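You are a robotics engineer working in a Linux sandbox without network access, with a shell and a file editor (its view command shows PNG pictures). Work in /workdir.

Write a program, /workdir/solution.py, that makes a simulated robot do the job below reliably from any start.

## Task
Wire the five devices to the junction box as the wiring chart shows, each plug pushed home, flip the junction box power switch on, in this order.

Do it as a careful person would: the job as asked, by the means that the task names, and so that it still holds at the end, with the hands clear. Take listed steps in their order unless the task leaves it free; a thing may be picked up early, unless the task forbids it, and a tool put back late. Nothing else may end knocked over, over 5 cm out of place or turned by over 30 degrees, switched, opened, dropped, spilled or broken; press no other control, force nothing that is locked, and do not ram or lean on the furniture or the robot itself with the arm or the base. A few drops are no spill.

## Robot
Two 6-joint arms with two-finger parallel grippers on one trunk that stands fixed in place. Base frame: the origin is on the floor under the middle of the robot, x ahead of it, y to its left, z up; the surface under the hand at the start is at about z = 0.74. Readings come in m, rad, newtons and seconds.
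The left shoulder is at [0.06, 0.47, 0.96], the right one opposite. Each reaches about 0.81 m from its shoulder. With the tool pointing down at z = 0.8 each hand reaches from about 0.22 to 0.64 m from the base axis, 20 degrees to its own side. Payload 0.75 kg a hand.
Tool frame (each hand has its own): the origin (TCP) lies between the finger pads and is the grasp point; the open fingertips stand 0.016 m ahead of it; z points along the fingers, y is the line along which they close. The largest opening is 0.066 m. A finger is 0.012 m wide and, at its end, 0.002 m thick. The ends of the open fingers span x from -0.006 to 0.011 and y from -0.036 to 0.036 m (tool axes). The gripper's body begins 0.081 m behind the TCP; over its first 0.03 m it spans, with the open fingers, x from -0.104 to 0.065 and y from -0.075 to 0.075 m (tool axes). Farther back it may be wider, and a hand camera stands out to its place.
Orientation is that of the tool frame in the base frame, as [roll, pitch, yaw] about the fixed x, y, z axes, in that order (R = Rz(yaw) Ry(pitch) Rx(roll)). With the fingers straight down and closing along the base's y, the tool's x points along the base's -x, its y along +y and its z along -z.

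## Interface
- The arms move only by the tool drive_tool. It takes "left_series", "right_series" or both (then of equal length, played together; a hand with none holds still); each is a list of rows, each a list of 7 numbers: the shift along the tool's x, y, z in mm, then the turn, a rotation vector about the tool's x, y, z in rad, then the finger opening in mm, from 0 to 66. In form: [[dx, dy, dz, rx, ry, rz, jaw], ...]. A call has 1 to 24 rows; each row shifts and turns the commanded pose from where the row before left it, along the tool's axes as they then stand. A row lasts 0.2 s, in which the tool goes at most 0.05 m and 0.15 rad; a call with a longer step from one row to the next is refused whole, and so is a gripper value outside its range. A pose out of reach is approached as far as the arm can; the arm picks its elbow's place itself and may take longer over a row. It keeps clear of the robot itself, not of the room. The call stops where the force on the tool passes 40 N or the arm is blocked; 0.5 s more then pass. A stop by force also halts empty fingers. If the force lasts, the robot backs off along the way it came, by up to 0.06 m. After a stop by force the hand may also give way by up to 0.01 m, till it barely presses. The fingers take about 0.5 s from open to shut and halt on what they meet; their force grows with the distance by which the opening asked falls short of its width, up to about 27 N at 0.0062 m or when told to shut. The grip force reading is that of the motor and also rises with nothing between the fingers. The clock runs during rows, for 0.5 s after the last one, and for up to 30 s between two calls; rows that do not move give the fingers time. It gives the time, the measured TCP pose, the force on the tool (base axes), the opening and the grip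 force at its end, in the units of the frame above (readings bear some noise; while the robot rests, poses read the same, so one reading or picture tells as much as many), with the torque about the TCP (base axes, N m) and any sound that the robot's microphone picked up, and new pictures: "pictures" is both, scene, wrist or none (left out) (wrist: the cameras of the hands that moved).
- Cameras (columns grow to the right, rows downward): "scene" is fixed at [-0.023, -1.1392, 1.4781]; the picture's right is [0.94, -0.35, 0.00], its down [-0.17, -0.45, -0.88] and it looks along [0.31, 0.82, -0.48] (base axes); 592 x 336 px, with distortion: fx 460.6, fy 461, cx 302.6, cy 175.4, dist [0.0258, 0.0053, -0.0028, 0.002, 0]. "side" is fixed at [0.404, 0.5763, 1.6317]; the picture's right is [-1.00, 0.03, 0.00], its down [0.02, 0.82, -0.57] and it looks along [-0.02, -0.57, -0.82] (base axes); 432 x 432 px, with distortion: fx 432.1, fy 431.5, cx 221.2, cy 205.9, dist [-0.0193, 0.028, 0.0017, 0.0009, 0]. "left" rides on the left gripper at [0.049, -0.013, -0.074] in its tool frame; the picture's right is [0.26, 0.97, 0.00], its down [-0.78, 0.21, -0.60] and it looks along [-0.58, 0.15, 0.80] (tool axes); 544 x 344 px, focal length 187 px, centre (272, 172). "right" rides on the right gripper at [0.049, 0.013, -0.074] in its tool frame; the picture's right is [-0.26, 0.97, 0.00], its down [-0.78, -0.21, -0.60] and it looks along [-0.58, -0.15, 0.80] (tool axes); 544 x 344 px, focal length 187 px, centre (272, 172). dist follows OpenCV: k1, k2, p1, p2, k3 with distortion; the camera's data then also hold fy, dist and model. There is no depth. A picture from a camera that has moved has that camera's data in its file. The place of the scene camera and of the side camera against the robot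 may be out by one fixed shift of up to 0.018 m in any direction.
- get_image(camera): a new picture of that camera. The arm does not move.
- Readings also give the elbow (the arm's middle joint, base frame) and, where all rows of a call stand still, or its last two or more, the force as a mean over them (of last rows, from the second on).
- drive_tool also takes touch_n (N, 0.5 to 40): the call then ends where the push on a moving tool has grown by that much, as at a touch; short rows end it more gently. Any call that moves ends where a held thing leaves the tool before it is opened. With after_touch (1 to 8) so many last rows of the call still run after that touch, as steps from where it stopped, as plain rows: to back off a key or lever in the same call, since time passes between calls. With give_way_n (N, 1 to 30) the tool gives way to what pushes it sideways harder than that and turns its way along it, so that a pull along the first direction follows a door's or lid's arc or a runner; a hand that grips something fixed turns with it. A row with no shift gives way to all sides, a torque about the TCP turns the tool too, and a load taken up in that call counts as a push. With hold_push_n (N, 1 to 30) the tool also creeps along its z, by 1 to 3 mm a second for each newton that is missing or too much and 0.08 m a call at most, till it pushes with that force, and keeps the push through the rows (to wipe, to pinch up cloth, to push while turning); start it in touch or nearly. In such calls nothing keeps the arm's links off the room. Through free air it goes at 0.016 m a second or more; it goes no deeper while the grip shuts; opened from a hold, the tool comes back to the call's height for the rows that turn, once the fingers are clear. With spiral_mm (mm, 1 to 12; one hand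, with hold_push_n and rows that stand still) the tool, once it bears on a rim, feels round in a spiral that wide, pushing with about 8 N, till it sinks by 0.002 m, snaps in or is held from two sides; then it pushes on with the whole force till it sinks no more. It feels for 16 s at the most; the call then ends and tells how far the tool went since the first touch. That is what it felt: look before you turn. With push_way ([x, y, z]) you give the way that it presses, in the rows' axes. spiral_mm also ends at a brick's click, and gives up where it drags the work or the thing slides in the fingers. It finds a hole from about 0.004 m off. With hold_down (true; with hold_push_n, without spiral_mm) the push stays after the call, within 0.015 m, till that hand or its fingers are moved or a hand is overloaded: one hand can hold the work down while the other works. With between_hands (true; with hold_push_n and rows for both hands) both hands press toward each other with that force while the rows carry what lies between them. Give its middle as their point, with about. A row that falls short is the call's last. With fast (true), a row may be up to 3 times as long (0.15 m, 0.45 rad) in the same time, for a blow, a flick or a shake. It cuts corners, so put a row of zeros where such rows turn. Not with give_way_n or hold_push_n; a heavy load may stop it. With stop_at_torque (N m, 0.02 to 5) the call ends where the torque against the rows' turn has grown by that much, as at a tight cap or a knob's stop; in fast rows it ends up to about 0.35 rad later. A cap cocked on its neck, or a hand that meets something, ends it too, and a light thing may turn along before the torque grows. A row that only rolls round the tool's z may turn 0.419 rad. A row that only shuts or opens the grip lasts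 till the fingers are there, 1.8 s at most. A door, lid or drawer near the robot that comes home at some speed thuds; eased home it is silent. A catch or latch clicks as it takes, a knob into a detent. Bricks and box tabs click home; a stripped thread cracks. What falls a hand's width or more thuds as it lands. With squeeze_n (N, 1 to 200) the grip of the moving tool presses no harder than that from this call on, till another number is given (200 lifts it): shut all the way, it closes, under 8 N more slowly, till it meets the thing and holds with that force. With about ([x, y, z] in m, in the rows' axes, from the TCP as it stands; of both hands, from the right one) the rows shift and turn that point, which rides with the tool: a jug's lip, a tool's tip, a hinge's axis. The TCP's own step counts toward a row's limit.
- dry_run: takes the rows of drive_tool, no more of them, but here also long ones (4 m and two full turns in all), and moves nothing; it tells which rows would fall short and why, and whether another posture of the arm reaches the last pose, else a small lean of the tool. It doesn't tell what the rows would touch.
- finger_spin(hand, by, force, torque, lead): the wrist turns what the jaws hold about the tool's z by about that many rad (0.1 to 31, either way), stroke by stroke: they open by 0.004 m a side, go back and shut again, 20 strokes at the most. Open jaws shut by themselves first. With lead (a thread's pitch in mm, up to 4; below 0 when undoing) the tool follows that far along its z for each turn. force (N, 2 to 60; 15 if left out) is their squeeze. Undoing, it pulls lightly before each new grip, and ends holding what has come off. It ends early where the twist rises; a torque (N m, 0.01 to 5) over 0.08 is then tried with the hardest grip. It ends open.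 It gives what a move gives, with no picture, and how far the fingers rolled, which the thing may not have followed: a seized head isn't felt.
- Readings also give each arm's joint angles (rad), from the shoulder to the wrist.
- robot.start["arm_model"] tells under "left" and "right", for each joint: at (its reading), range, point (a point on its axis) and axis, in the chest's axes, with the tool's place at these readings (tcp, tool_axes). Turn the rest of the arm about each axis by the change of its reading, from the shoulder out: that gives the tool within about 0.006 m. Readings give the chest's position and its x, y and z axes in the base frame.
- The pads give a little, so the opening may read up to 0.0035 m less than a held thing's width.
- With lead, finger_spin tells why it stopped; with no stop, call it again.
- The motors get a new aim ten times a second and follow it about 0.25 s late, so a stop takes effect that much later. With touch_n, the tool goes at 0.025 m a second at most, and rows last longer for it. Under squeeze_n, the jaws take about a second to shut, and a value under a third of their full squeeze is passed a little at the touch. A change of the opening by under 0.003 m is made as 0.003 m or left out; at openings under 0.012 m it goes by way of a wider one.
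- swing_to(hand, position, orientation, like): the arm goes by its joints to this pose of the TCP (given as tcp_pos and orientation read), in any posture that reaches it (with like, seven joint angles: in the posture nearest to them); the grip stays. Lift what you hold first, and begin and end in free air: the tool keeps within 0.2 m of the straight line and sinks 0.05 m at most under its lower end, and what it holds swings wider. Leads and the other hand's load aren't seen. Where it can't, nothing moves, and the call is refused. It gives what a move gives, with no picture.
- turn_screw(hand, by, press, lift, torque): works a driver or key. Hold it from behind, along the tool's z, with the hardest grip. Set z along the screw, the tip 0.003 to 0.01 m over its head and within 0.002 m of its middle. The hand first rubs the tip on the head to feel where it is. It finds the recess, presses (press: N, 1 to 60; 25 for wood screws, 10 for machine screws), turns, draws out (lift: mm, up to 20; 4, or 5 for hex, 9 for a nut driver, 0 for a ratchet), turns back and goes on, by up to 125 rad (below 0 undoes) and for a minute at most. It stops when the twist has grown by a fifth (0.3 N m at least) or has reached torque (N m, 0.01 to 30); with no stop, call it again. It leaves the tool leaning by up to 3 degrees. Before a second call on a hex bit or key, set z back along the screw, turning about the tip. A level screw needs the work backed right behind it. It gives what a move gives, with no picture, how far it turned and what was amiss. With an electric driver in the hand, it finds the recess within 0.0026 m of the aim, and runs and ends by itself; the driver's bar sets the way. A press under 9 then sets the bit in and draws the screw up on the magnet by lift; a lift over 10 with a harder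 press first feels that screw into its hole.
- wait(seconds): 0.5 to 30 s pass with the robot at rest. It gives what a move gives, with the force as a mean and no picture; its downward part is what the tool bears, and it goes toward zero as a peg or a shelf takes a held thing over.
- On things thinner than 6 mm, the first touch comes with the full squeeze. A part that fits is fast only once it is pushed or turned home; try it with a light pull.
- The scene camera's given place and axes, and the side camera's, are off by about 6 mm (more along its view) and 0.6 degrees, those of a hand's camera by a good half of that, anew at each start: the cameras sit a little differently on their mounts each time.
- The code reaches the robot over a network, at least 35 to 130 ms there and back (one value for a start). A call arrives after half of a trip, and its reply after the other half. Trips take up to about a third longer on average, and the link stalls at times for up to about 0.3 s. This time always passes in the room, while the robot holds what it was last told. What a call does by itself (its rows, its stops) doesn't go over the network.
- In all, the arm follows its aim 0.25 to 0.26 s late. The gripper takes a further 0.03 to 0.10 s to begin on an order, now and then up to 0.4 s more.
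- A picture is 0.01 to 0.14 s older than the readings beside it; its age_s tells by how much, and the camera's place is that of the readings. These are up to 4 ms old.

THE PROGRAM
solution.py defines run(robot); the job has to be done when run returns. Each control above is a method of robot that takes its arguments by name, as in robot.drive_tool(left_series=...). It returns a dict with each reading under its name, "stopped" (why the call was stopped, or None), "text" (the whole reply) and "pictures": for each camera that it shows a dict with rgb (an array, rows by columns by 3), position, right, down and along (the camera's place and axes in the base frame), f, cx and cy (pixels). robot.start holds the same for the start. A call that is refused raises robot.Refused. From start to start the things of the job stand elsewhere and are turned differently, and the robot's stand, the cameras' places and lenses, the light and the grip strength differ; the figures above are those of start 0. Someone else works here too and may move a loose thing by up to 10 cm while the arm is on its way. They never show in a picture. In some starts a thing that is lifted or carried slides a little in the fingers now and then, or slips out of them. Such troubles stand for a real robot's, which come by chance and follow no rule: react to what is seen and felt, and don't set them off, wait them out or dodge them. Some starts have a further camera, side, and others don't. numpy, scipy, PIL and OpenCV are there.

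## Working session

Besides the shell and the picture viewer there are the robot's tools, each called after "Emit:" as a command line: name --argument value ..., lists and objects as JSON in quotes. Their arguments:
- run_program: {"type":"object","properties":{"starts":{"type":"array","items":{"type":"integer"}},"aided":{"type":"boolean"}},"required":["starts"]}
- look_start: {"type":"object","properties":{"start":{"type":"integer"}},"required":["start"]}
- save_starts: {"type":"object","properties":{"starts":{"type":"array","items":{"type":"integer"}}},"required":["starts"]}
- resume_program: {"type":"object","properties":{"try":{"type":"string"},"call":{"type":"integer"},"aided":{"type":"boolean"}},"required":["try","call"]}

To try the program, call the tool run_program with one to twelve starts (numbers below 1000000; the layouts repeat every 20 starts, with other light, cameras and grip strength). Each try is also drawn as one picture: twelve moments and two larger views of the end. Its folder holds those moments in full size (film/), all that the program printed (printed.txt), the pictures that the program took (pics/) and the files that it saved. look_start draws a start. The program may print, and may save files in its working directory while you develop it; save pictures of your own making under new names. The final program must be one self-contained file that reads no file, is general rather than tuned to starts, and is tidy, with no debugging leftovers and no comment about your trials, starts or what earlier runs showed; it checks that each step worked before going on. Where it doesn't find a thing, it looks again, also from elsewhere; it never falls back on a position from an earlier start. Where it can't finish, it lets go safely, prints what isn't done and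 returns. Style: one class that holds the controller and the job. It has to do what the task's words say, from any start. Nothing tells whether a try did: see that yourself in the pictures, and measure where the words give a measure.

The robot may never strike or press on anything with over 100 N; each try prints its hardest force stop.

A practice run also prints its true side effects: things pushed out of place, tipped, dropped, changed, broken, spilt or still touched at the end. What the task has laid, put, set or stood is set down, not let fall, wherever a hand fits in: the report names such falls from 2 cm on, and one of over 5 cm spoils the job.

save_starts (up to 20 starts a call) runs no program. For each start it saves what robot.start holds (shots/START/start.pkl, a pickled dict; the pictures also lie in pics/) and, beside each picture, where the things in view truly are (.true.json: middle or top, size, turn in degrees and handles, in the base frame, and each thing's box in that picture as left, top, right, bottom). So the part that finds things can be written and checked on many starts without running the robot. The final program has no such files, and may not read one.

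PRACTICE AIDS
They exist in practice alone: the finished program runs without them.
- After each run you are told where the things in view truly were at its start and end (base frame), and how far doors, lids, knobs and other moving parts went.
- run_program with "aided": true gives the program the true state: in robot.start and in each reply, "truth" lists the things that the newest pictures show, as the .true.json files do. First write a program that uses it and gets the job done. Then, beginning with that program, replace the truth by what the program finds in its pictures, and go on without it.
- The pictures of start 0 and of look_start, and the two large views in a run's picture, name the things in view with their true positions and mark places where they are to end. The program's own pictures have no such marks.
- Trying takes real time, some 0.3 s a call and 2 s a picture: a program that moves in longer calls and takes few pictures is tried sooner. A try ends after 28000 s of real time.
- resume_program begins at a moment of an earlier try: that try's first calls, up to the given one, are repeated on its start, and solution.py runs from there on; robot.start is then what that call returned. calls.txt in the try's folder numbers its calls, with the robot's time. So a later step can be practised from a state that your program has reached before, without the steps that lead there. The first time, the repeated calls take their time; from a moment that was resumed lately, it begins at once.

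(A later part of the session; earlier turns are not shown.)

```bash
cd /workdir; ls; ls src dev runs; wc -l src/* dev/*.py; cat src/a_geom.py
```

```text
__pycache__
dev
pics
runs
shots
solution.py
src
start0
v
dev:
ba.py
ba2.py
ba3.py
ba_in.pkl
ba_out.pkl
ba_w.pkl
base.py
e1.py
e10.py
e11.py
e12.py
e13.py
e2.py
e3.py
e4.py
e5.py
e6.py
e7.py
e8.py
e9.py
fing.py
fing2.py
fr.py
fr2.py
fr3.py
fr4.py
he.py
hooks.py
kin.py
lib.py
lvl.py
mk.sh
o2.py
o3.py
o4.py
ortho.py
reach.py
t1.py
t2.py
t3.py
util.py
v1.py
v2.py
v3.py
v4.py

runs:
002_start0
003_start0
004_start0
005_start0
006_start0
007_start0
008_start0
009_start0
010_start1
010_start2
010_start3
011_start0
012_start0
013_start0
014_start0
015_start0

src:
a_geom.py
b_panel.py
d_ctrl.py
e_setup.py
f_survey.py
  120 src/a_geom.py
  207 src/b_panel.py
  238 src/d_ctrl.py
   46 src/e_setup.py
   49 src/f_survey.py
   49 dev/ba.py
   40 dev/ba2.py
   59 dev/ba3.py
   46 dev/base.py
   15 dev/e1.py
   19 dev/e10.py
   15 dev/e11.py
   13 dev/e12.py
   59 dev/e13.py
   18 dev/e2.py
   21 dev/e3.py
   19 dev/e4.py
   14 dev/e5.py
   16 dev/e6.py
   25 dev/e7.py
   17 dev/e8.py
   21 dev/e9.py
   65 dev/fing.py
   33 dev/fing2.py
   24 dev/fr.py
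   13 dev/fr2.py
   20 dev/fr3.py
   26 dev/fr4.py
   12 dev/he.py
   37 dev/hooks.py
   28 dev/kin.py
   15 dev/lib.py
   16 dev/lvl.py
   21 dev/o2.py
   13 dev/o3.py
   18 dev/o4.py
   26 dev/ortho.py
   19 dev/reach.py
   22 dev/t1.py
   44 dev/t2.py
    9 dev/t3.py
   25 dev/util.py
    4 dev/v1.py
   11 dev/v2.py
    6 dev/v3.py
   13 dev/v4.py
 1646 total
import itertools
from types import SimpleNamespace as Thing

import cv2
import numpy as np
from scipy.spatial.transform import Rotation

HANDS = ("left", "right")
JOINTS = [0, 1, 3, 4, 5, 6]
X, Y, Z = np.eye(3)

# The panel's frame (mm): the origin is on the bench under socket X3, x points into the sockets, z up.
SOCKET_Z = 46.0
SOCKETS = {
    "light barrier": (205.4, "yellow", (15, 45, 130)),
    "gripper valve": (138.3, "black", (70, 40, 15)),
    "X1": (72.0, "yellow", (20, 26, 32)),
    "X2": (36.0, "yellow", (20, 26, 32)),
    "X3": (0.0, "yellow", (20, 26, 32)),
    "X4": (-36.0, "black", (20, 26, 32)),
    "X5": (-72.0, "black", (20, 26, 32)),
    "cylinder switch": (-138.3, "yellow", (20, 26, 32)),
    "pressure switch": (-205.4, "yellow", (10, 75, 115)),
    "signal lamp": (-270.5, "black", (130, 135, 135)),
}
CHART = {"X1": "cylinder switch", "X2": "light barrier", "X3": "pressure switch",
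         "X4": "signal lamp", "X5": "gripper valve"}
HOLE_RADIUS = {"yellow": 4.2, "black": 5.7}
BOX_TOP = 76.2


# ---------------------------------------------------------------- geometry

def unit(v):
    return v / np.maximum(np.linalg.norm(v, axis=-1, keepdims=True), 1e-12)


def rotation(vector):
    return cv2.Rodrigues(np.asarray(vector, float))[0]


def rotation_vector(matrix):
    return Rotation.from_matrix(matrix).as_rotvec()


def attitude(yaw=0.0, pitch=0.0, roll=0.0):
    """Tool axes: fingers down, leaned ahead by pitch, rolled about the heading, turned by yaw (degrees)."""
    return Rotation.from_euler("yxz", [-pitch, roll, yaw], degrees=True).as_matrix() @ np.diag([-1.0, 1.0, -1.0])


def forward(arm, q):
    """Tool place and axes, and a point and the direction of each joint's axis (base frame)."""
    turn, shift, points, axes = np.eye(3), np.zeros(3), [], []
    for point, axis, angle in zip(arm.points, arm.axes, q - arm.at):
        points.append(turn @ point + shift)
        axes.append(turn @ axis)
        turn = turn @ rotation(axis * angle)
        shift = points[-1] - turn @ point
    return turn @ arm.tcp + shift, turn @ arm.tool, np.array(points), np.array(axes)


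def jacobian(place, points, axes):
    return np.vstack([np.cross(axes, place - points).T, axes.T])


def inverse(arm, place, axes, q):
    """Joint angles near q that put the tool at this pose (base frame), or None."""
    q = np.array(q, float)
    for _ in range(40):
        p, r, points, directions = forward(arm, q)
        error = np.r_[(place - p) / 300, rotation_vector(axes @ r.T)]
        if np.abs(error).max() < 2e-6:
            return q
        j = jacobian(p, points, directions) / np.array([300, 300, 300, 1, 1, 1])[:, None]
        step = np.linalg.solve(j.T @ j + 1e-6 * np.eye(6), j.T @ error)
        q += step * min(1.0, 0.4 / np.abs(step).max())
        q[2] = max(q[2], 0.02)
    return None


def project(view, points):
    q = (np.asarray(points, float) - view.place) @ view.axes
    return q[..., :2] / np.maximum(q[..., 2:], 1e-3) * view.f + view.centre


def rays(view, pixels):
    q = (np.asarray(pixels, float) - view.centre) / view.f
    return unit(np.concatenate([q, np.ones_like(q[..., :1])], -1) @ view.axes.T)


def on_level(view, pixels, height):
    r = rays(view, pixels)
    return view.place + r * (height - view.place[2]) / r[..., 2:]


def pixel_gradient(view, points):
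    """How the pixels of these points change with the points' coordinates."""
    q = (points - view.place) @ view.axes
    g = np.zeros(q.shape[:-1] + (2, 3))
    g[..., 0, 0] = g[..., 1, 1] = view.f / q[..., 2]
    g[..., 2] = -view.f * q[..., :2] / q[..., 2:] ** 2
    return g @ view.axes.T


def sample(image, pixels, border=0.0):
    flat = np.asarray(pixels, np.float32)
    flat = flat.reshape(-1, flat.shape[-2], 2)
    out = cv2.remap(image, flat, None, cv2.INTER_LINEAR, borderValue=(border,) * 4)
    return out.reshape(np.shape(pixels)[:-1] + image.shape[2:])


def peak(score):
    """The best value of a score map and its place (column, row) to a fraction of a cell."""
    row, column = np.unravel_index(np.argmax(score), score.shape)
    place = np.array([column, row], float)
    for k, line, i in ((0, score[row], column), (1, score[:, column], row)):
        if 0 < i < len(line) - 1:
            place[k] += 0.5 * (line[i - 1] - line[i + 1]) / min(line[i - 1] - 2 * line[i] + line[i + 1], -1e-9)
    return float(score[row, column]), place
```

```bash
cd /workdir; cat src/b_panel.py
```

```text
# ---------------------------------------------------------------- the panel's landmarks

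DOTS_PER_MM = 6


def tone(rgb):
    return np.sqrt(np.asarray(rgb, np.float32) + 4)


def decal(middle, up, width, height, colour):
    """A flat piece of the panel, seen from the robot's side, with a drawing of it."""
    image = np.empty((round(height * DOTS_PER_MM), round(width * DOTS_PER_MM), 3), np.float32)
    image[:] = colour
    return Thing(middle=np.array(middle, float), right=-Y, up=up, image=image,
                 mask=np.ones(image.shape[:2], np.float32))


def decal_points(mark):
    rows, columns = mark.mask.shape
    v, u = np.mgrid[:rows, :columns]
    return (mark.middle + (u[..., None] - (columns - 1) / 2) / DOTS_PER_MM * mark.right
            - (v[..., None] - (rows - 1) / 2) / DOTS_PER_MM * mark.up)


def paint(mark, middle, width, height, colour, text=None):
    """Paints a rectangle, or lettering that fills it."""
    offset = decal_points(mark) - middle
    u, v = offset @ mark.right / width + 0.5, 0.5 - offset @ mark.up / height
    cover = ((u >= 0) & (u <= 1) & (v >= 0) & (v <= 1)).astype(np.float32)
    if text:
        ink = np.zeros((160, 300), np.uint8)
        cv2.putText(ink, text, (20, 130), cv2.FONT_HERSHEY_SIMPLEX, 4, 255, 19, cv2.LINE_AA)
        left, top, w, h = cv2.boundingRect(ink)
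        if text.endswith("1"):
            cv2.line(ink, (left + w - 40, 130), (left + w + 14, 130), 255, 19)
            left, top, w, h = cv2.boundingRect(ink)
        cover *= sample(ink.astype(np.float32) / 255, np.stack([left + u * w, top + v * h], -1))
    mark.image += cover[..., None] * (np.float32(colour) - mark.image)


def socket_decal(name, margin=6.0):
    y, kind, face = SOCKETS[name]
    radius = HOLE_RADIUS[kind]
    mark = decal((0, y, SOCKET_Z), Z, 2 * (radius + margin), 2 * (radius + margin), face)
    distance = np.linalg.norm(decal_points(mark) - mark.middle, axis=-1)
    mark.image[distance < radius + 1.3] = (100, 105, 110)
    mark.image[distance < radius] = (8, 10, 18)
    mark.mask[distance > radius + margin] = 0
    return mark


def paint_box_top(mark):
    for name in CHART:
        paint(mark, (9.8, SOCKETS[name][0] - 0.3, BOX_TOP), 20.0, 12.4, (235, 235, 235), name)
    paint(mark, (41.7, 45.3, BOX_TOP), 71.6, 17.8, (235, 235, 235))
    paint(mark, (41.7, 45.3, BOX_TOP), 61.0, 6.0, (190, 190, 190))
    paint(mark, (56.0, 45.3, BOX_TOP), 35.0, 9.0, (190, 190, 190))
    paint(mark, (51.0, -40.0, BOX_TOP), 23.0, 36.0, (220, 20, 20))
    return mark


def box_top_decal():
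    mark = decal((34, 0, BOX_TOP), X, 190, 66, (65, 68, 72))
    return paint_box_top(mark)


def landmarks():
    marks = [socket_decal(name) for name in SOCKETS]
    for name in CHART:
        y = SOCKETS[name][0]
        front = decal((0, y, 63.5), Z, 25, 16, SOCKETS[name][2])
        paint(front, (0, y - 0.35, 65.0), 18.2, 11.0, (150, 155, 155), name)
        marks += [front, paint_box_top(decal((11.5, y, BOX_TOP), X, 28, 18, (65, 68, 72)))]
    for y in (76.0, 15.5):
        marks.append(paint_box_top(decal((40.0, y, BOX_TOP), X, 24, 26, (65, 68, 72))))
    return marks


def match_decal(view, mark, reach, hidden=None):
    """Looks for the mark within reach pixels of where it is expected; gives (score, pixel) or None."""
    to_camera = view.place - mark.middle
    pixel = project(view, mark.middle)
    rows, columns = view.tone.shape[:2]
    if (unit(to_camera) @ np.cross(mark.right, mark.up) < 0.3 or -to_camera @ view.axes[:, 2] < 30
            or not (8 < pixel[0] < columns - 8 and 8 < pixel[1] < rows - 8)):
        return None
    spread = 2 * pixel_gradient(view, mark.middle) @ np.c_[mark.right, -mark.up] / DOTS_PER_MM
    half = (np.array(mark.mask.shape[::-1]) - 1) / 2
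    size = np.ceil(np.abs(spread) @ half).astype(int) + 1
    if size.max() > 120 or np.linalg.svd(spread)[1][1] * DOTS_PER_MM < 0.6:
        return None
    warp = np.c_[2 * spread, 2 * size + 0.5 - 2 * spread @ half]
    shape = tuple(2 * size + 1)
    drawn, mask = (cv2.resize(cv2.warpAffine(a, warp, (2 * shape[0], 2 * shape[1]), borderMode=border), shape,
                              interpolation=cv2.INTER_AREA)
                   for a, border in ((mark.image, cv2.BORDER_REPLICATE), (mark.mask, cv2.BORDER_CONSTANT)))
    drawn = tone(cv2.GaussianBlur(drawn, (0, 0), 1.3))
    pad = size + round(2 * reach)
    grid = pixel + np.stack(np.meshgrid(np.arange(-pad[0], pad[0] + 1), np.arange(-pad[1], pad[1] + 1)), -1) / 2
    mask = (mask > 0.9).astype(np.float32)
    whole = mask.sum()
    if hidden is not None:
        inner = grid[pad[1] - size[1]:pad[1] + size[1] + 1, pad[0] - size[0]:pad[0] + size[0] + 1]
        mask *= sample(hidden, inner, 1.0) < 0.1
    if mask.sum() < max(0.5 * whole, 60):
        return None
    score = np.nan_to_num(cv2.matchTemplate(sample(view.tone, grid), drawn, cv2.TM_CCOEFF_NORMED, mask=mask),
                          posinf=0.0, neginf=0.0)
    best, place = peak(score)
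    shift = place - (pad - size)
    return None if np.abs(shift).max() >= round(2 * reach) else (best, pixel + shift / 2)


def find_box_top(view, hidden):
    """Searches the box's top over camera tilts; gives (score, tilt, where its middle lies in the view's frame)."""
    top = box_top_decal()
    step = 2.5
    drawn = tone(cv2.resize(top.image, None, fx=1 / (step * DOTS_PER_MM), fy=1 / (step * DOTS_PER_MM),
                            interpolation=cv2.INTER_AREA))
    drawn = cv2.GaussianBlur(drawn, (0, 0), 0.8)
    x, y = np.mgrid[720:340:-step, 450:-450:-step]
    level = np.stack([x, y, np.full(x.shape, 740 + BOX_TOP)], -1)
    image = cv2.GaussianBlur(view.tone, (0, 0), 1.0)
    image[hidden > 0.5] = tone((65, 68, 72))
    found = []
    for tilt in itertools.product(np.radians([-6, -3, 0, 3, 6]), repeat=3):
        tilted = Thing(**{**vars(view), "axes": rotation(tilt) @ view.axes})
        score, place = peak(cv2.matchTemplate(sample(image, project(tilted, level), 8.0), drawn, cv2.TM_CCOEFF_NORMED))
        column, row = place + (np.array(drawn.shape[1::-1]) - 1) / 2
        found.append((score, tilted, level[0, 0] - step * (row * X + column * Y) - top.middle))
    return max(found, key=lambda f: f[0])


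# ---------------------------------------------------------------- the fingers

# Edges of a finger near its tip (mm in the tool frame, y from the pad), and which way they face.
FINGER_EDGES = [((-2.0, 0.2, 14.1), (-16.3, 4.1, -25.0), 16, -1), ((5.6, 0.0, 15.8), (0.9, 0.0, 15.8), 4, -1),
                ((8.2, 3.3, 14.2), (12.8, 12.3, -7.4), 12, 1)]
# Its parts, each a hull of stations: x, z, and the inner and outer y.
FINGER_PARTS = [[(-2.3, 16, 0, 2.6), (8.3, 16, 0, 2.6), (11, -10, 3, 15), (15, -31, 5.5, 24), (-21, -38, 5.5, 26)],
                [(16.5, -32, 5.5, 26.5), (24.5, -43, 6.5, 29.5), (25, -52, 7, 30), (20, -57, 7, 30), (-30, -54, 7, 30),
                 (-21, -38, 5.5, 26)],
                [(19, -57, 7, 30), (-24, -57, 7, 30), (12, -78, 7, 30), (-24, -78, 7, 30)]]


def finger_corners(part, side, gap):
    return np.array([(x, side * (gap / 2 + y), z) for x, z, *across in part for y in across])


def finger_mask(view, gap, margin=4):
    """1 where the fingers hide the scene; the view is in the tool frame."""
    mask = np.zeros(view.tone.shape[:2], np.uint8)
    for side, part in itertools.product((1, -1), FINGER_PARTS):
        corners = project(view, finger_corners(part, side, gap))
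        cv2.fillConvexPoly(mask, cv2.convexHull(corners.round().astype(np.int32)), 1)
    return cv2.dilate(mask, np.ones((2 * margin + 1,) * 2, np.uint8)).astype(np.float32)


def edge_offsets(image, pixels, normals, reach, weigh=None):
    """How far along each normal the image rises most steeply, and by how much it rises."""
    steps = np.arange(-reach - 1, reach + 1.01, 0.25)
    profile = sample(image, pixels[:, None] + steps[:, None] * normals[:, None])
    rise, steps = profile[:, 8:] - profile[:, :-8], steps[4:-4]
    best = (rise * (weigh(profile[:, :-8]) if weigh else 1)).argmax(1)
    height = rise[np.arange(len(best)), best]
    weight = np.maximum(rise - 0.7 * height[:, None], 0) * (np.abs(steps - steps[best, None]) < 1.6)
    return weight @ steps / (weight.sum(1) + 1e-9), height


def fit_mount(view, gap):
    """Moves the view (tool frame) till the open fingers' edges lie on their outline; gives the share that fits."""
    points, tangents, signs = [], [], []
    for side, (a, b, count, sign) in itertools.product((1, -1), FINGER_EDGES):
        points.append((np.linspace(a, b, count) + gap / 2 * Y) * (1, side, 1))
        tangents.append(np.tile(np.subtract(b, a) * (1, side, 1), (count, 1)))
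        signs.append(np.full(count, sign * side))
    points, tangents, signs = map(np.concatenate, (points, tangents, signs))
    image = cv2.GaussianBlur(view.tone.max(2), (0, 0), 0.6)
    prior, moved = 1 / np.array([3.5, 3.5, 3.5, 0.006, 0.006, 0.006]) ** 2, np.zeros(6)
    for reach in (26, 26, 18, 12, 8, 5, 3, 2, 2):
        pixels, gradient = project(view, points), pixel_gradient(view, points)
        along = unit(np.einsum("nij,nj->ni", gradient, tangents))
        normals = np.c_[along[:, 1], -along[:, 0]] * signs[:, None]
        offset, height = edge_offsets(image, pixels, normals, reach, lambda inside: inside < 9)
        pull = np.einsum("ni,nij->nj", normals, gradient)
        j = np.c_[-pull, np.cross(pull, points - view.place)]
        step = np.zeros(6)
        for _ in range(6):
            weight = (height > 1.5) / (1 + ((offset - j @ step) / (0.2 * reach)) ** 2) / 0.25
            step = np.linalg.solve(j.T @ (j * weight[:, None]) + np.diag(prior), j.T @ (weight * offset) - prior * moved)
        moved += step
        view.place, view.axes = view.place + step[:3], rotation(step[3:]) @ view.axes
    return np.mean((height > 1.5) & (np.abs(offset) < 0.7))


def resect(view, points, pixels, tolerance):
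    """Moves the view a little so that the points fall on their pixels."""
    prior, moved = 1 / np.array([15, 15, 8, 0.06, 0.06, 0.06]) ** 2, np.zeros(6)
    for _ in range(6):
        gradient, error = pixel_gradient(view, points), pixels - project(view, points)
        j = np.concatenate([-gradient, np.cross(gradient, (points - view.place)[:, None])], -1).reshape(-1, 6)
        weight = np.repeat(4 / (1 + (error ** 2).sum(1) / tolerance ** 2), 2)
        step = np.linalg.solve(j.T @ (j * weight[:, None]) + np.diag(prior), j.T @ (weight * error.ravel()) - prior * moved)
        moved += step
        view.place, view.axes = view.place + step[:3], rotation(step[3:]) @ view.axes
```

```bash
cd /workdir; cat src/d_ctrl.py
```

```text
# ---------------------------------------------------------------- the robot

# How far a joint's aim must lead it (rad): against its sag, and through its friction, which grows with its load.
SAG_PER_LOAD = np.array([0.0, 0.018, 0.019, 0.085, 0.080, 0.0])
PLAY = np.array([0.0039, 0.0004, 0.0080, 0.0021, 0.0014, 0.0053])
PLAY_PER_LOAD = np.array([0.0, 0.0112, 0.0, 0.0, 0.0, 0.0])
STIFFNESS = np.array([82.0, 250.0, 250.0, 52.0, 130.0, 20.0])  # N m a rad
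OFFSET_SPREAD = np.radians([2.0, 1.0, 1.0, 3.0, 3.0, 3.0])
LONGEST_REACH = 592.0
TRAVEL_HEIGHT = 135.0
BENCH_CELLS = np.array([(x, y, 7.0) for x in range(-280, 121, 10) for y in range(-520, 521, 10)
                        if x < -15 or not -335 < y < 275])


class Wiring:
    """Wires the devices to the junction box and switches it on. Lengths are in mm, in the panel's frame."""

    def __init__(self, robot):
        self.robot = robot
        self.marks = landmarks()
        self.sightings, self.posts, self.snapped = [], [], False
        self.origin, self.heading = np.array([0.0, 0.0, 740.0]), 0.0
        self.arms = [self.build_arm(hand) for hand in HANDS]
        self.take_readings(robot.start)
        for arm in self.arms:
            arm.aim = forward(arm, arm.q)[:2]

    def build_arm(self, hand):
        start = self.robot.start
        model = start["arm_model"][hand]
        chest = 1000 * np.array(start["chest position"])
        picture = start["pictures"][hand]
        tool = Rotation.from_euler("xyz", start[hand + "_orientation"]).as_matrix()
        return Thing(
            hand=hand, side=1 if hand == "left" else -1, jaw=66.0,
            at=np.array(model["at"])[JOINTS], limits=np.array(model["range"])[JOINTS],
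            points=1000 * np.array(model["point"])[JOINTS] + chest, axes=unit(np.array(model["axis"])[JOINTS]),
            tcp=1000 * np.array(model["tcp"]) + chest,
            tool=Rotation.from_matrix(np.array(model["tool_axes"]).T).as_matrix(),
            offsets=np.zeros(6), trim=np.zeros(3), lens_shift=np.zeros(6), q=None,
            mount=(1000 * tool.T @ (picture["position"] - np.array(start[hand + "_tcp_pos"])),
                   tool.T @ Rotation.from_matrix(np.c_[picture["right"], picture["down"], picture["along"]]).as_matrix()))

    # ------------------------------------------------------------ readings and frames

    def take_readings(self, reply):
        self.reply = reply
        self.snapped |= "snap" in reply["text"].partition("heard:")[2]
        for arm in self.arms:
            q = np.array(reply[arm.hand + "_joint angles"])[JOINTS]
            place = 1000 * np.array(reply[arm.hand + "_tcp_pos"])
            finer = inverse(arm, place, Rotation.from_euler("xyz", reply[arm.hand + "_orientation"]).as_matrix(), q)
            arm.q = finer if finer is not None and np.abs(finer - q).max() < 0.004 else q
            arm.gap = 1000 * reply[arm.hand + "_finger_gap"]
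            arm.force = np.array(reply[arm.hand + "_wrist_force"])

    def to_panel(self, place, axes):
        back = rotation(-self.heading * Z)
        return back @ (place - self.origin), back @ axes

    def to_base(self, place, axes):
        turn = rotation(self.heading * Z)
        return turn @ place + self.origin, turn @ axes

    def pose(self, arm, q=None):
        return self.to_panel(*forward(arm, (arm.q if q is None else q) + arm.offsets)[:2])

    def joints_for(self, arm, place, axes, near=None):
        """The joint readings at which the tool truly has this pose, or None if it is out of reach."""
        place, axes = self.to_base(np.asarray(place, float), axes)
        wrist = place - np.linalg.norm(arm.tcp - arm.points[4]) * axes[:, 2]
        if np.linalg.norm(wrist - arm.points[1]) > LONGEST_REACH:
            return None
        q = inverse(arm, place, axes, (arm.q if near is None else near) + arm.offsets)
        if q is None:
            return None
        q -= arm.offsets
        return q if q[4] > 0.15 and np.all((q > arm.limits[:, 0] + 0.05) & (q < arm.limits[:, 1] - 0.05)) else None

    def look(self, arm):
        picture = self.robot.get_image(camera=arm.hand)["pictures"][arm.hand]
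        view = Thing(arm=arm, q=arm.q.copy(), gap=arm.gap, rgb=picture["rgb"], tone=tone(picture["rgb"]), f=picture["f"],
                     centre=np.array([picture["cx"], picture["cy"]]) - 0.5, picture=picture)
        return self.place_view(view)

    def place_view(self, view):
        place, axes = self.pose(view.arm, view.q)
        mount = self.in_hand(view)
        view.place, view.axes = place + axes @ mount.place, axes @ mount.axes
        return view

    @staticmethod
    def in_hand(view):
        """The view with the camera's pose in the tool frame."""
        place, axes = view.arm.mount
        shift = view.arm.lens_shift
        return Thing(**{**vars(view), "place": place + shift[:3], "axes": rotation(shift[3:]) @ axes})

    def hidden(self, view, margin=4):
        return finger_mask(self.in_hand(view), view.gap, margin)

    # ------------------------------------------------------------ calibration

    def calibrate_mount(self, views):
        """Finds how the camera sits on the hand from the outline of the open fingers."""
        view = self.in_hand(views[0])
        view.tone = np.median([v.tone for v in views], axis=0)
        share = fit_mount(view, view.gap)
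        if share > 0.6:
            view.arm.mount, view.arm.lens_shift = (view.place, view.axes), np.zeros(6)
        return share > 0.6

    def sight_marks(self, view, reach, least=0.7):
        hidden = self.hidden(view)
        found = [(mark.middle, match_decal(view, mark, reach, hidden)) for mark in self.marks]
        found = [(point, match[1]) for point, match in found if match and match[0] > least]
        return np.array([f[0] for f in found]).reshape(-1, 3), np.array([f[1] for f in found]).reshape(-1, 2)

    def calibrate(self, tolerance=1.0):
        """Fits the joints' zero offsets, the cameras' mounts and the panel's place to the landmarks seen."""
        lens = [0.7, 0.7, 0.7, 0.005, 0.005, 0.005]
        prior = 1 / np.r_[OFFSET_SPREAD, lens, OFFSET_SPREAD, lens, 500, 500, 4, 0.02] ** 2
        for scale in (8, 4, 2, 1, 1):
            state = np.concatenate([np.r_[a.offsets, a.lens_shift] for a in self.arms] + [self.origin, [self.heading]])
            normal, pull = np.diag(prior), -prior * (state - np.r_[np.zeros(24), state[24:26], 740, 0])
            for view, points, pixels in self.sightings:
                self.place_view(view)
                _, tool, joint_points, joint_axes = forward(view.arm, view.q + view.arm.offsets)
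                joint_points, joint_axes = (np.array(v) for v in zip(*map(self.to_panel, joint_points, joint_axes)))
                tool, back = rotation(-self.heading * Z) @ tool, rotation(-self.heading * Z)
                motion = np.zeros((len(points), 28, 3))
                k = 12 * self.arms.index(view.arm)
                motion[:, k:k + 6] = -np.cross(joint_axes, points[:, None] - joint_points)
                motion[:, k + 6:k + 9] = -tool.T
                motion[:, k + 9:k + 12] = -np.cross(tool.T, (points - view.place)[:, None])
                motion[:, 24:27] = back.T
                motion[:, 27] = np.cross(Z, points)
                j = np.einsum("nij,nkj->nik", pixel_gradient(view, points), motion).reshape(-1, 28)
                error = pixels - project(view, points)
                weight = np.repeat(1 / (1 + (error ** 2).sum(1) / (scale * tolerance) ** 2), 2)
                normal += j.T @ (j * weight[:, None])
                pull += j.T @ (weight * error.ravel())
            state += np.linalg.solve(normal, pull)
            for arm, values in zip(self.arms, state[:24].reshape(2, 12)):
                arm.offsets, arm.lens_shift = values[:6], values[6:]
            self.origin, self.heading = state[24:27], state[27]
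        for view, _, _ in self.sightings:
            self.place_view(view)

    def acquire(self, view):
        """Finds the panel in a view whose pose may be out by some degrees; gives the landmarks seen and the origin."""
        raw = Thing(**vars(view))
        raw.place, raw.axes = self.to_base(view.place, view.axes)
        score, guess, origin = find_box_top(raw, self.hidden(view))
        guess.place = guess.place - origin
        for reach in (6, 4, 3):
            points, pixels = self.sight_marks(guess, reach, 0.65)
            if score < 0.5 or len(points) < 5:
                return None
            resect(guess, points, pixels, reach / 3)
        good = np.linalg.norm(project(guess, points) - pixels, axis=1) < 1.5
        return (points[good], pixels[good], origin) if good.sum() >= 6 else None

    # ------------------------------------------------------------ motion

    def rows_to(self, arm, place, axes):
        """Rows that take the arm's aim straight to this pose (base frame)."""
        start, now = arm.aim
        turn = rotation_vector(now.T @ axes)
        count = max(1, int(np.ceil(max(np.linalg.norm(place - start) / 49, np.linalg.norm(turn) / 0.148))))
        rows = []
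        for _ in range(count):
            rows.append([float(v) for v in (*(now.T @ (place - start) / count), *(turn / count), arm.jaw)])
            now = now @ rotation(turn / count)
        arm.aim = place, axes
        return rows

    def rows_for_joints(self, arm, q, before, push=None):
        """Rows to the aim that brings the joints from before to q and has the tool exert push (N) there."""
        place, tool, points, axes = forward(arm, q)
        load = np.zeros(6)
        for point, mass, count in ((points[2], 0.5, 2), (points[4], 1.0, 3), (points[4] + 100 * tool[:, 2], 1.0, 6)):
            load[:count] += mass * (np.cross(point - points[:count], -Z) * axes[:count]).sum(1) / 1000
        lead = np.clip((q - before) / 0.0008, -1, 1) * (PLAY + PLAY_PER_LOAD * np.abs(load)) - SAG_PER_LOAD * load
        if push is not None:
            lead += jacobian(place, points, axes)[:3].T @ push / 1000 / STIFFNESS
        place, tool = forward(arm, q + lead)[:2]
        return self.rows_to(arm, place + arm.trim, tool)

    def play(self, arm, rows, **options):
        """Runs the rows; False if the robot stopped them."""
        for k in range(0, len(rows), 24):
            self.take_readings(self.robot.drive_tool(**{arm.hand + "_series": rows[k:k + 24]}, **options))
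            if self.reply["stopped"]:
                arm.aim = forward(arm, arm.q)[:2]
                return False
        return True

    def path(self, arm, poses, step):
        """Joint readings along straight lines through these poses, or None if one is out of reach."""
        (start, now), joints = self.pose(arm), [arm.q]
        for place, axes in poses:
            place, turn = np.asarray(place, float), rotation_vector(axes @ now.T)
            count = max(1, int(np.ceil(max(np.linalg.norm(place - start) / step, np.linalg.norm(turn) / (step / 300)))))
            for share in np.arange(1, count + 1) / count:
                joints.append(self.joints_for(arm, start + share * (place - start), rotation(share * turn) @ now, joints[-1]))
                if joints[-1] is None:
                    return None
            start, now = place, axes
        return joints

    def move(self, arm, *poses, step=35.0, within=None, tries=5, push=None):
        """Goes through these poses; with within, corrects the last one till the tool is that near."""
        for attempt in range(tries if within else 1):
            joints = self.path(arm, poses, step)
            if joints is None:
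                return False
            rows = [row for before, q in zip(joints, joints[1:]) for row in self.rows_for_joints(arm, q, before, push)]
            if not self.play(arm, rows + [[0.0] * 6 + [arm.jaw]] * bool(within)):
                return False
            miss = poses[-1][0] - self.pose(arm)[0]
            if not within or np.linalg.norm(miss) < within:
                break
            arm.trim = np.clip(arm.trim + 0.6 * miss, -4, 4)
            poses = poses[-1:]
        return True

    def swing(self, arm, place, axes):
        """Goes to this pose by the joints, after which the arm's aim is known exactly."""
        arm.aim = self.to_base(place, axes)
        self.take_readings(self.robot.swing_to(hand=arm.hand, position=(arm.aim[0] / 1000).tolist(),
                                               orientation=Rotation.from_matrix(arm.aim[1]).as_euler("xyz").tolist()))

    def grip(self, arm, opening):
        arm.jaw = float(opening)
        self.play(arm, [[0.0] * 6 + [arm.jaw]] * 2)
```

```bash
cd /workdir; cat src/e_setup.py src/f_survey.py; cat dev/hooks.py dev/mk.sh dev/lib.py dev/util.py
```

```text
    # ------------------------------------------------------------ finding the panel

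    def rest_pose(self, arm):
        return self.to_panel(np.array([270.0, 440.0 * arm.side, 1010.0]), attitude(0, 10))

    def reachable(self, arm, place, yaw, pitch):
        """A pose near this one that the arm reaches, rolled toward its shoulder if need be."""
        for back, roll in itertools.product(range(0, 300, 25), (0, 12, 24)):
            pose = np.array(place, float) + back * arm.side * Y, attitude(yaw, pitch, -roll * arm.side)
            if self.joints_for(arm, *pose) is not None:
                return pose
        return self.rest_pose(arm)

    def find_panel(self):
        """Finds the panel and calibrates both arms on it."""
        for arm in self.arms:
            self.swing(arm, *self.rest_pose(arm))
        for arm in self.arms:
            views = [self.look(arm)]
            for x, y, z, pitch in ((430, 90, 950, 20), (400, 0, 940, 25), (430, 170, 930, 20), (380, -60, 980, 10)):
                self.move(arm, self.reachable(arm, self.to_panel(np.array([x, y * arm.side + 40, z]), Z)[0], 0, pitch))
                views.append(self.look(arm))
                self.calibrate_mount(views)
                found = self.acquire(self.place_view(views[-1]))
                if found:
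                    break
            else:
                return False
            if not self.sightings:
                self.origin = found[2]
            self.sightings.append((views[-1], *found[:2]))
            self.calibrate(3)
            self.calibrate()
            for x, y, z, yaw, pitch in ((-45, 40, 150, 12, 22), (-45, -20, 95, 0, 35), (-45, 70, 85, -15, 35),
                                        (-45, 190, 85, 0, 30), (-45, 200, 150, -25, 20), (-60, 200, 250, 15, 0)):
                self.move(arm, self.reachable(arm, (x, y * arm.side, z), yaw * arm.side, pitch))
                views.append(self.look(arm))
                self.sightings.append((views[-1], *self.sight_marks(views[-1], 9)))
                self.calibrate()
            self.calibrate_mount(views)
            self.calibrate()
            self.move(arm, self.rest_pose(arm))
        self.sightings = [(view, *self.sight_marks(view, 3)) for view, _, _ in self.sightings]
        self.calibrate()
        return True

    # ------------------------------------------------------------ looking over the bench

    def take_over(self, arm):
        """Sends the other arm out of the way."""
        for other in self.arms:
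            if other is not arm and np.linalg.norm(self.pose(other)[0] - self.rest_pose(other)[0]) > 30:
                self.travel(other, *self.rest_pose(other))

    def travel(self, arm, place, axes):
        """Takes an empty hand to this pose above everything on the bench."""
        here, now = self.pose(arm)
        height = max(TRAVEL_HEIGHT, min(here[2], place[2]))
        poses = [(np.r_[p[:2], height], r) for p, r in ((here, now), (place, axes)) if p[2] < height - 5]
        poses.insert(len(poses), (place, axes))
        return self.move(arm, *poses)

    def lookouts(self):
        """Poses that look down on the bench, each with the cells that it shows well."""
        found = []
        for arm in self.arms:
            view = self.in_hand(next(v for v, _, _ in self.sightings if v.arm is arm))
            blind = finger_mask(view, 66.0, 14)
            blind[:14] = blind[-14:] = blind[:, :14] = blind[:, -14:] = 1
            for x, y, z, pitch in itertools.product((-190, -130, -70, -10), range(-480, 481, 60), (170, 230), (-25, -12, 0)):
                place, axes = np.array([x, y, z], float), attitude(0, pitch) @ rotation(-np.radians(15) * arm.side * Z)
                if self.joints_for(arm, place, axes) is not None:
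                    there = Thing(**{**vars(view), "place": place + axes @ view.place, "axes": axes @ view.axes})
                    steep = unit(there.place - BENCH_CELLS)[:, 2] > 0.72
                    shown = steep & (sample(blind, project(there, BENCH_CELLS), 1.0) < 0.5)
                    found.append(Thing(arm=arm, pose=(place, axes), shown=shown))
        return found

    def survey(self, wanted, share=0.97):
        """Takes as few pictures as show the wanted cells of the bench; gives their views."""
        self.posts = self.posts or self.lookouts()
        left = wanted & np.any([post.shown for post in self.posts], axis=0)
        chosen, enough = [], (1 - share) * left.sum()
        while left.sum() > enough:
            chosen.append(max(self.posts, key=lambda post: (post.shown & left).sum()))
            left &= ~chosen[-1].shown
        views = []
        for arm in sorted(self.arms, key=lambda a: a.side * self.to_base(*self.pose(a))[0][1]):
            for post in sorted((p for p in chosen if p.arm is arm), key=lambda p: -arm.side * p.pose[0][1]):
                self.take_over(arm)
                arm.jaw = 66.0
                self.travel(arm, *post.pose)
                views.append(self.look(arm))
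        return views

import pickle, time
np.set_printoptions(precision=2, suppress=True, linewidth=170)
class Dev(Wiring):
    def __init__(self, robot):
        self.views = []; self.trace = []
        super().__init__(robot)
    def look(self, arm, *a, **k):
        v = super().look(arm, *a, **k); self.views.append(v); v.t = self.reply['t']; v.n = len(self.views) - 1; v.truth = self.reply.get('truth'); return v
    def take_readings(self, reply):
        super().take_readings(reply)
        self.trace.append(dict(t=reply['t'], text=reply['text'], q=[a.q.copy() for a in self.arms], aim=[getattr(a, 'aim', None) for a in self.arms], F=[np.r_[a.force, reply[a.hand + '_torque']] for a in self.arms], gap=[a.gap for a in self.arms]))
    def dump(self, name='state.pkl'):
        V = [Thing(**{k: x for k, x in vars(v).items() if k not in ('tone', 'picture')}) for v in self.views]
        pickle.dump(dict(views=V, arms=self.arms, origin=self.origin, heading=self.heading, trace=self.trace, sight=[(v.n, a, b) for v, a, b in self.sightings]), open(name, 'wb'))
    def restore(self, name):
        S = pickle.load(open(name, 'rb')); self.arms = S['arms']; self.origin = S['origin']; self.heading = S['heading']
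        for v in S['views']: v.tone = tone(v.rgb)
        self.old = S['views']; self.views = list(S['views']); self.sightings = [(S['views'][n], a, b) for n, a, b in S['sight']]
        return S
    def report(self):
        e = np.concatenate([np.linalg.norm(project(v, a) - b, axis=1) for v, a, b in self.sightings if len(a)])
        print('marks', [len(a) for _, a, _ in self.sightings], np.percentile(e, [50, 90, 99]), self.origin, np.degrees(self.heading).round(2))
        for a in self.arms: print(' ', a.hand, np.degrees(a.offsets), a.mount[0], a.lens_shift * [1, 1, 1, 1e3, 1e3, 1e3])
    def truth(self, cam='side'):
        d = self.robot.get_image(camera=cam); T = d['truth']; T = T['things'] if isinstance(T, dict) else T
        sw = [t for t in T if 'switch' in t['name']]
        if sw: self.O = 1000 * np.array(sw[0]['pivot']) - [46, -40, 79]
        return [(t['name'][0], 1000 * np.array(t['centre']) - self.O, t.get('yaw'), t.get('tilt')) for t in T if 'plug' in t['name']]
    def say(self, arm, tag=''):
        p, R = self.pose(arm)
        extra = [l for l in self.reply['text'].split('\n') if not l.startswith(('left', 'right', 'chest', 't:'))]
        print(tag, 't', self.reply['t'], p, Rotation.from_matrix(R @ np.diag([-1., 1, -1])).as_euler('yxz', degrees=True), 'F', arm.force, 'gap', arm.gap, self.reply['stopped'], extra)
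def resume(robot, run, name='state.pkl', O=None):
    w = Dev.__new__(Dev); w.robot = robot; w.marks = landmarks(); w.trace = []; w.snapped = False; w.posts = []
    w.restore('/workdir/runs/%s/%s' % (run, name)); w.take_readings(robot.start); w.O = None if O is None else np.array(O, float)
    return w
#!/bin/bash
cd /workdir; cat src/*.py dev/hooks.py dev/$1.py > solution.py; python3 -m py_compile solution.py
from util import *
import glob
exec(''.join(open(f).read() for f in sorted(glob.glob('/workdir/src/*.py')))+open('/workdir/dev/hooks.py').read())
def reload(run,name='state.pkl'):
    r=Thing(start=load(int(run.split('start')[1])%20)); w=Dev(r); w.S=w.restore(f'/workdir/runs/{run}/{name}'); return w
def layout(s):
    T=json.load(open(f'/workdir/shots/{s}/pics/000_scene.true.json'))
    import os
    best=None
    for cam in ('side','scene','left','right'):
        f=f'/workdir/shots/{s}/pics/000_{cam}.true.json'
        if os.path.exists(f):
            T=json.load(open(f)); T=T['things'] if isinstance(T,dict) else T
            if best is None or len(T)>len(best): best=T
    return best
import pickle, json, numpy as np, cv2
from PIL import Image
def load(s):
    return pickle.load(open(f'/workdir/shots/{s}/start.pkl','rb'))
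def save(name, img, scale=1):
    if scale!=1: img=cv2.resize(img,None,fx=scale,fy=scale,interpolation=cv2.INTER_CUBIC)
    Image.fromarray(img).save('/workdir/v/'+name+'.png')
def tile(imgs, cols):
    h=max(i.shape[0] for i in imgs); w=max(i.shape[1] for i in imgs)
    rows=(len(imgs)+cols-1)//cols
    out=np.zeros((rows*h,cols*w,3),np.uint8)
    for k,i in enumerate(imgs):
        if i.ndim==2: i=np.dstack([i]*3)
        out[(k//cols)*h:(k//cols)*h+i.shape[0],(k%cols)*w:(k%cols)*w+i.shape[1]]=i
    return out
def runpics(run):
    log=pickle.load(open(f'/workdir/runs/{run}/log.pkl','rb'))
    out=[]
    for tag,d in log:
        for c,p in d.get('pictures',{}).items():
            p=dict(p); p['cam']=c; p['tag']=tag; p['truth']=d.get('truth'); out.append(p)
    return out
def up(img,s=2): return cv2.resize(img,None,fx=s,fy=s,interpolation=cv2.INTER_CUBIC)
def flip(img): return np.ascontiguousarray(img[::-1,::-1])
def gamma(img,g=0.6): return (255*(img/255.)**g).astype(np.uint8)
```

```bash
cd /workdir; cat dev/e13.py; cat dev/e12.py 2>/dev/null | head -80
```

```text
def heading_of(h): return np.array([np.cos(np.radians(h)), np.sin(np.radians(h)), 0])
def plugs(w):
    T = w.truth('scene'); assert len(T) == 10, len(T)
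    return [Thing(kind=t[0], place=t[1], h=(t[2] + 90 + 180) % 360 - 180, tilt=t[3], n=i) for i, t in enumerate(T)]
def grasp_pose(p, pitch):
    c = p.place - 6.5 * heading_of(p.h); c[2] = 19.0 + max(0, p.place[2] - 8); return c, attitude(p.h, pitch)
def socket_pose(hold, y, gap, roll, z=46):
    F = rotation(np.radians(roll) * X); R = F @ hold[1].T
    return np.array([-24 - gap, y, z]) - R @ hold[0], R
def pick(w, arm, p, pitch):
    for o in w.arms:
        if o is not arm and np.linalg.norm(w.pose(o)[0] - w.rest_pose(o)[0]) > 30: w.move(o, w.rest_pose(o))
    c, R = grasp_pose(p, pitch); arm.jaw = 28
    here, Rh = w.pose(arm)
    ok = w.move(arm, (np.r_[here[:2], max(here[2], 110)], Rh), (np.r_[c[:2], 110], R), (c + 25 * Z, R)); 
    ok &= w.move(arm, (c + 8 * Z, R), (c, R), step=8); w.grip(arm, 0); w.say(arm, '  shut %s' % ok)
    q = plugs(w)[p.n]; t, R = w.pose(arm)
    F = rotation(np.radians(q.h) * Z) @ rotation(np.radians(q.tilt - 90) * -Y)
    off = R.T @ (q.place - t); off[1] = 0
    F = attitude(0, pitch).T @ rotation(np.radians(q.tilt - 90) * -Y)
    print('  hold', off, q.place, q.h, q.tilt)
    return off, F
def run(robot):
    w = Dev(robot)
    print(w.find_panel()); w.report(); w.dump('calib.pkl'); print('calibrated at', w.reply['t'])
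    P = plugs(w); leads = sorted([sorted(P[i:i + 2], key=lambda p: -p.place[1]) for i in range(0, 10, 2)], key=lambda l: -l[0].place[1] - l[1].place[1])
    Ys = [l for l in leads if l[0].kind == 'y']; Bs = [l for l in leads if l[0].kind == 'b']
    plan = [(Ys[1], ('X1', 'cylinder switch')), (Bs[0], ('gripper valve', 'X5')), (Bs[1], ('X4', 'signal lamp')), (Ys[0], ('light barrier', 'X2')), (Ys[2], ('X3', 'pressure switch'))]
    for lead, names in plan:
        for p, name in zip(lead, names):
            y = SOCKETS[name][0]
            for attempt in range(2):
                p = plugs(w)[p.n]; opts = []
                for arm, pitch, roll in itertools.product(w.arms, (20, 25, 15, 10), (0, 8, 15)):
                    c, R = grasp_pose(p, pitch); roll *= -arm.side
                    if w.joints_for(arm, c, R) is not None and w.joints_for(arm, c + 90 * Z, R) is not None:
                        can = all(w.joints_for(arm, np.array([-20 - g, y, 58]), attitude(0, pitch, roll)) is not None for g in (-4, 60))
                        opts.append((not can, abs(roll) + abs(pitch - 20), arm.hand, arm, pitch, roll))
                cannot, _, _, arm, pitch, roll = min(opts, key=lambda o: o[:3])
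                print(name, 't', w.reply['t'], p, arm.hand, pitch, roll, 'STAGE' * cannot)
                hold = pick(w, arm, p, pitch); t, R = w.pose(arm)
                w.move(arm, (t + 54 * Z, R), step=15)
                if not cannot: break
                ys = -w.origin[1] - 20 * arm.side
                w.move(arm, socket_pose(hold, ys, 90, 0, 60), socket_pose(hold, ys, 90, 0, 12), step=15); w.move(arm, socket_pose(hold, ys, 90, 0, 7), step=5); w.grip(arm, 28)
                t, R = w.pose(arm); w.move(arm, (t + 90 * Z, R))
            w.move(arm, socket_pose(hold, y, 50, roll, 60), socket_pose(hold, y, 16, roll, 60), socket_pose(hold, y, 14, roll), step=15); w.say(arm, '  carried'); n = len(w.trace)
            w.move(arm, socket_pose(hold, y, 4, roll), step=5, within=0.9); q = plugs(w)[p.n]; print('  near', len(w.trace) - n, q.place - [0, y, 46], q.h, q.tilt); w.look(arm)
            w.snapped = False; log = []
            for f in (0, 5, 10, 15, 20, 25, 30, 35):
                t, R = w.pose(arm); gap = -24 - (t + R @ hold[0])[0]
                w.move(arm, socket_pose(hold, y, gap - 2 if f else -1, roll), step=5, push=f * X); t, R = w.pose(arm)
                log.append('%d:%s F%s' % (f, (t + R @ hold[0] - [-24, y, 46]).round(1), arm.force.round()))
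                if w.snapped or w.reply['stopped']: break
            print('  ', ' '.join(log), 'SNAP' * w.snapped, w.reply['stopped'])
            w.move(arm, w.pose(arm)); w.grip(arm, 22); t, R = w.pose(arm); w.move(arm, (t - 60 * R[:, 2], R)); q = plugs(w)[p.n]; print('  end', q.place - [0, y, 46], q.h, q.tilt)
            w.move(arm, w.reachable(arm, (-110, y, 170), 0, -10)); w.look(arm)
    for arm in w.arms: w.move(arm, w.rest_pose(arm))
    w.dump()
def run(robot):
    w = resume(robot, '011_start0', 'calib.pkl', O=[470, -50, 740]); L, R = w.arms; w.views = []; w.sightings = []
    for arm, ys in ((L, (480, 330, 180, 60)), (R, (-440, -300, -160, -20))):
        for y in ys:
            for x, z, pitch in ((-110, 170, -15),):
                print(arm.hand, y, w.move(arm, w.reachable(arm, (x, y + 50, z), 0, pitch))); w.say(arm); w.look(arm)
        w.move(arm, w.rest_pose(arm))
    R.jaw = 14
    print(w.move(L, ((-170, 230, 260), attitude(-70, 10)), ((-170, 150, 230), attitude(-90, 55))))
    for yaw in (0, 45, 90, -45):
        print(w.move(R, ((-170, -40, 170), attitude(yaw, 0))))
        v = w.look(L); v.other = w.pose(R); v.ogap = R.gap
    w.dump()
```

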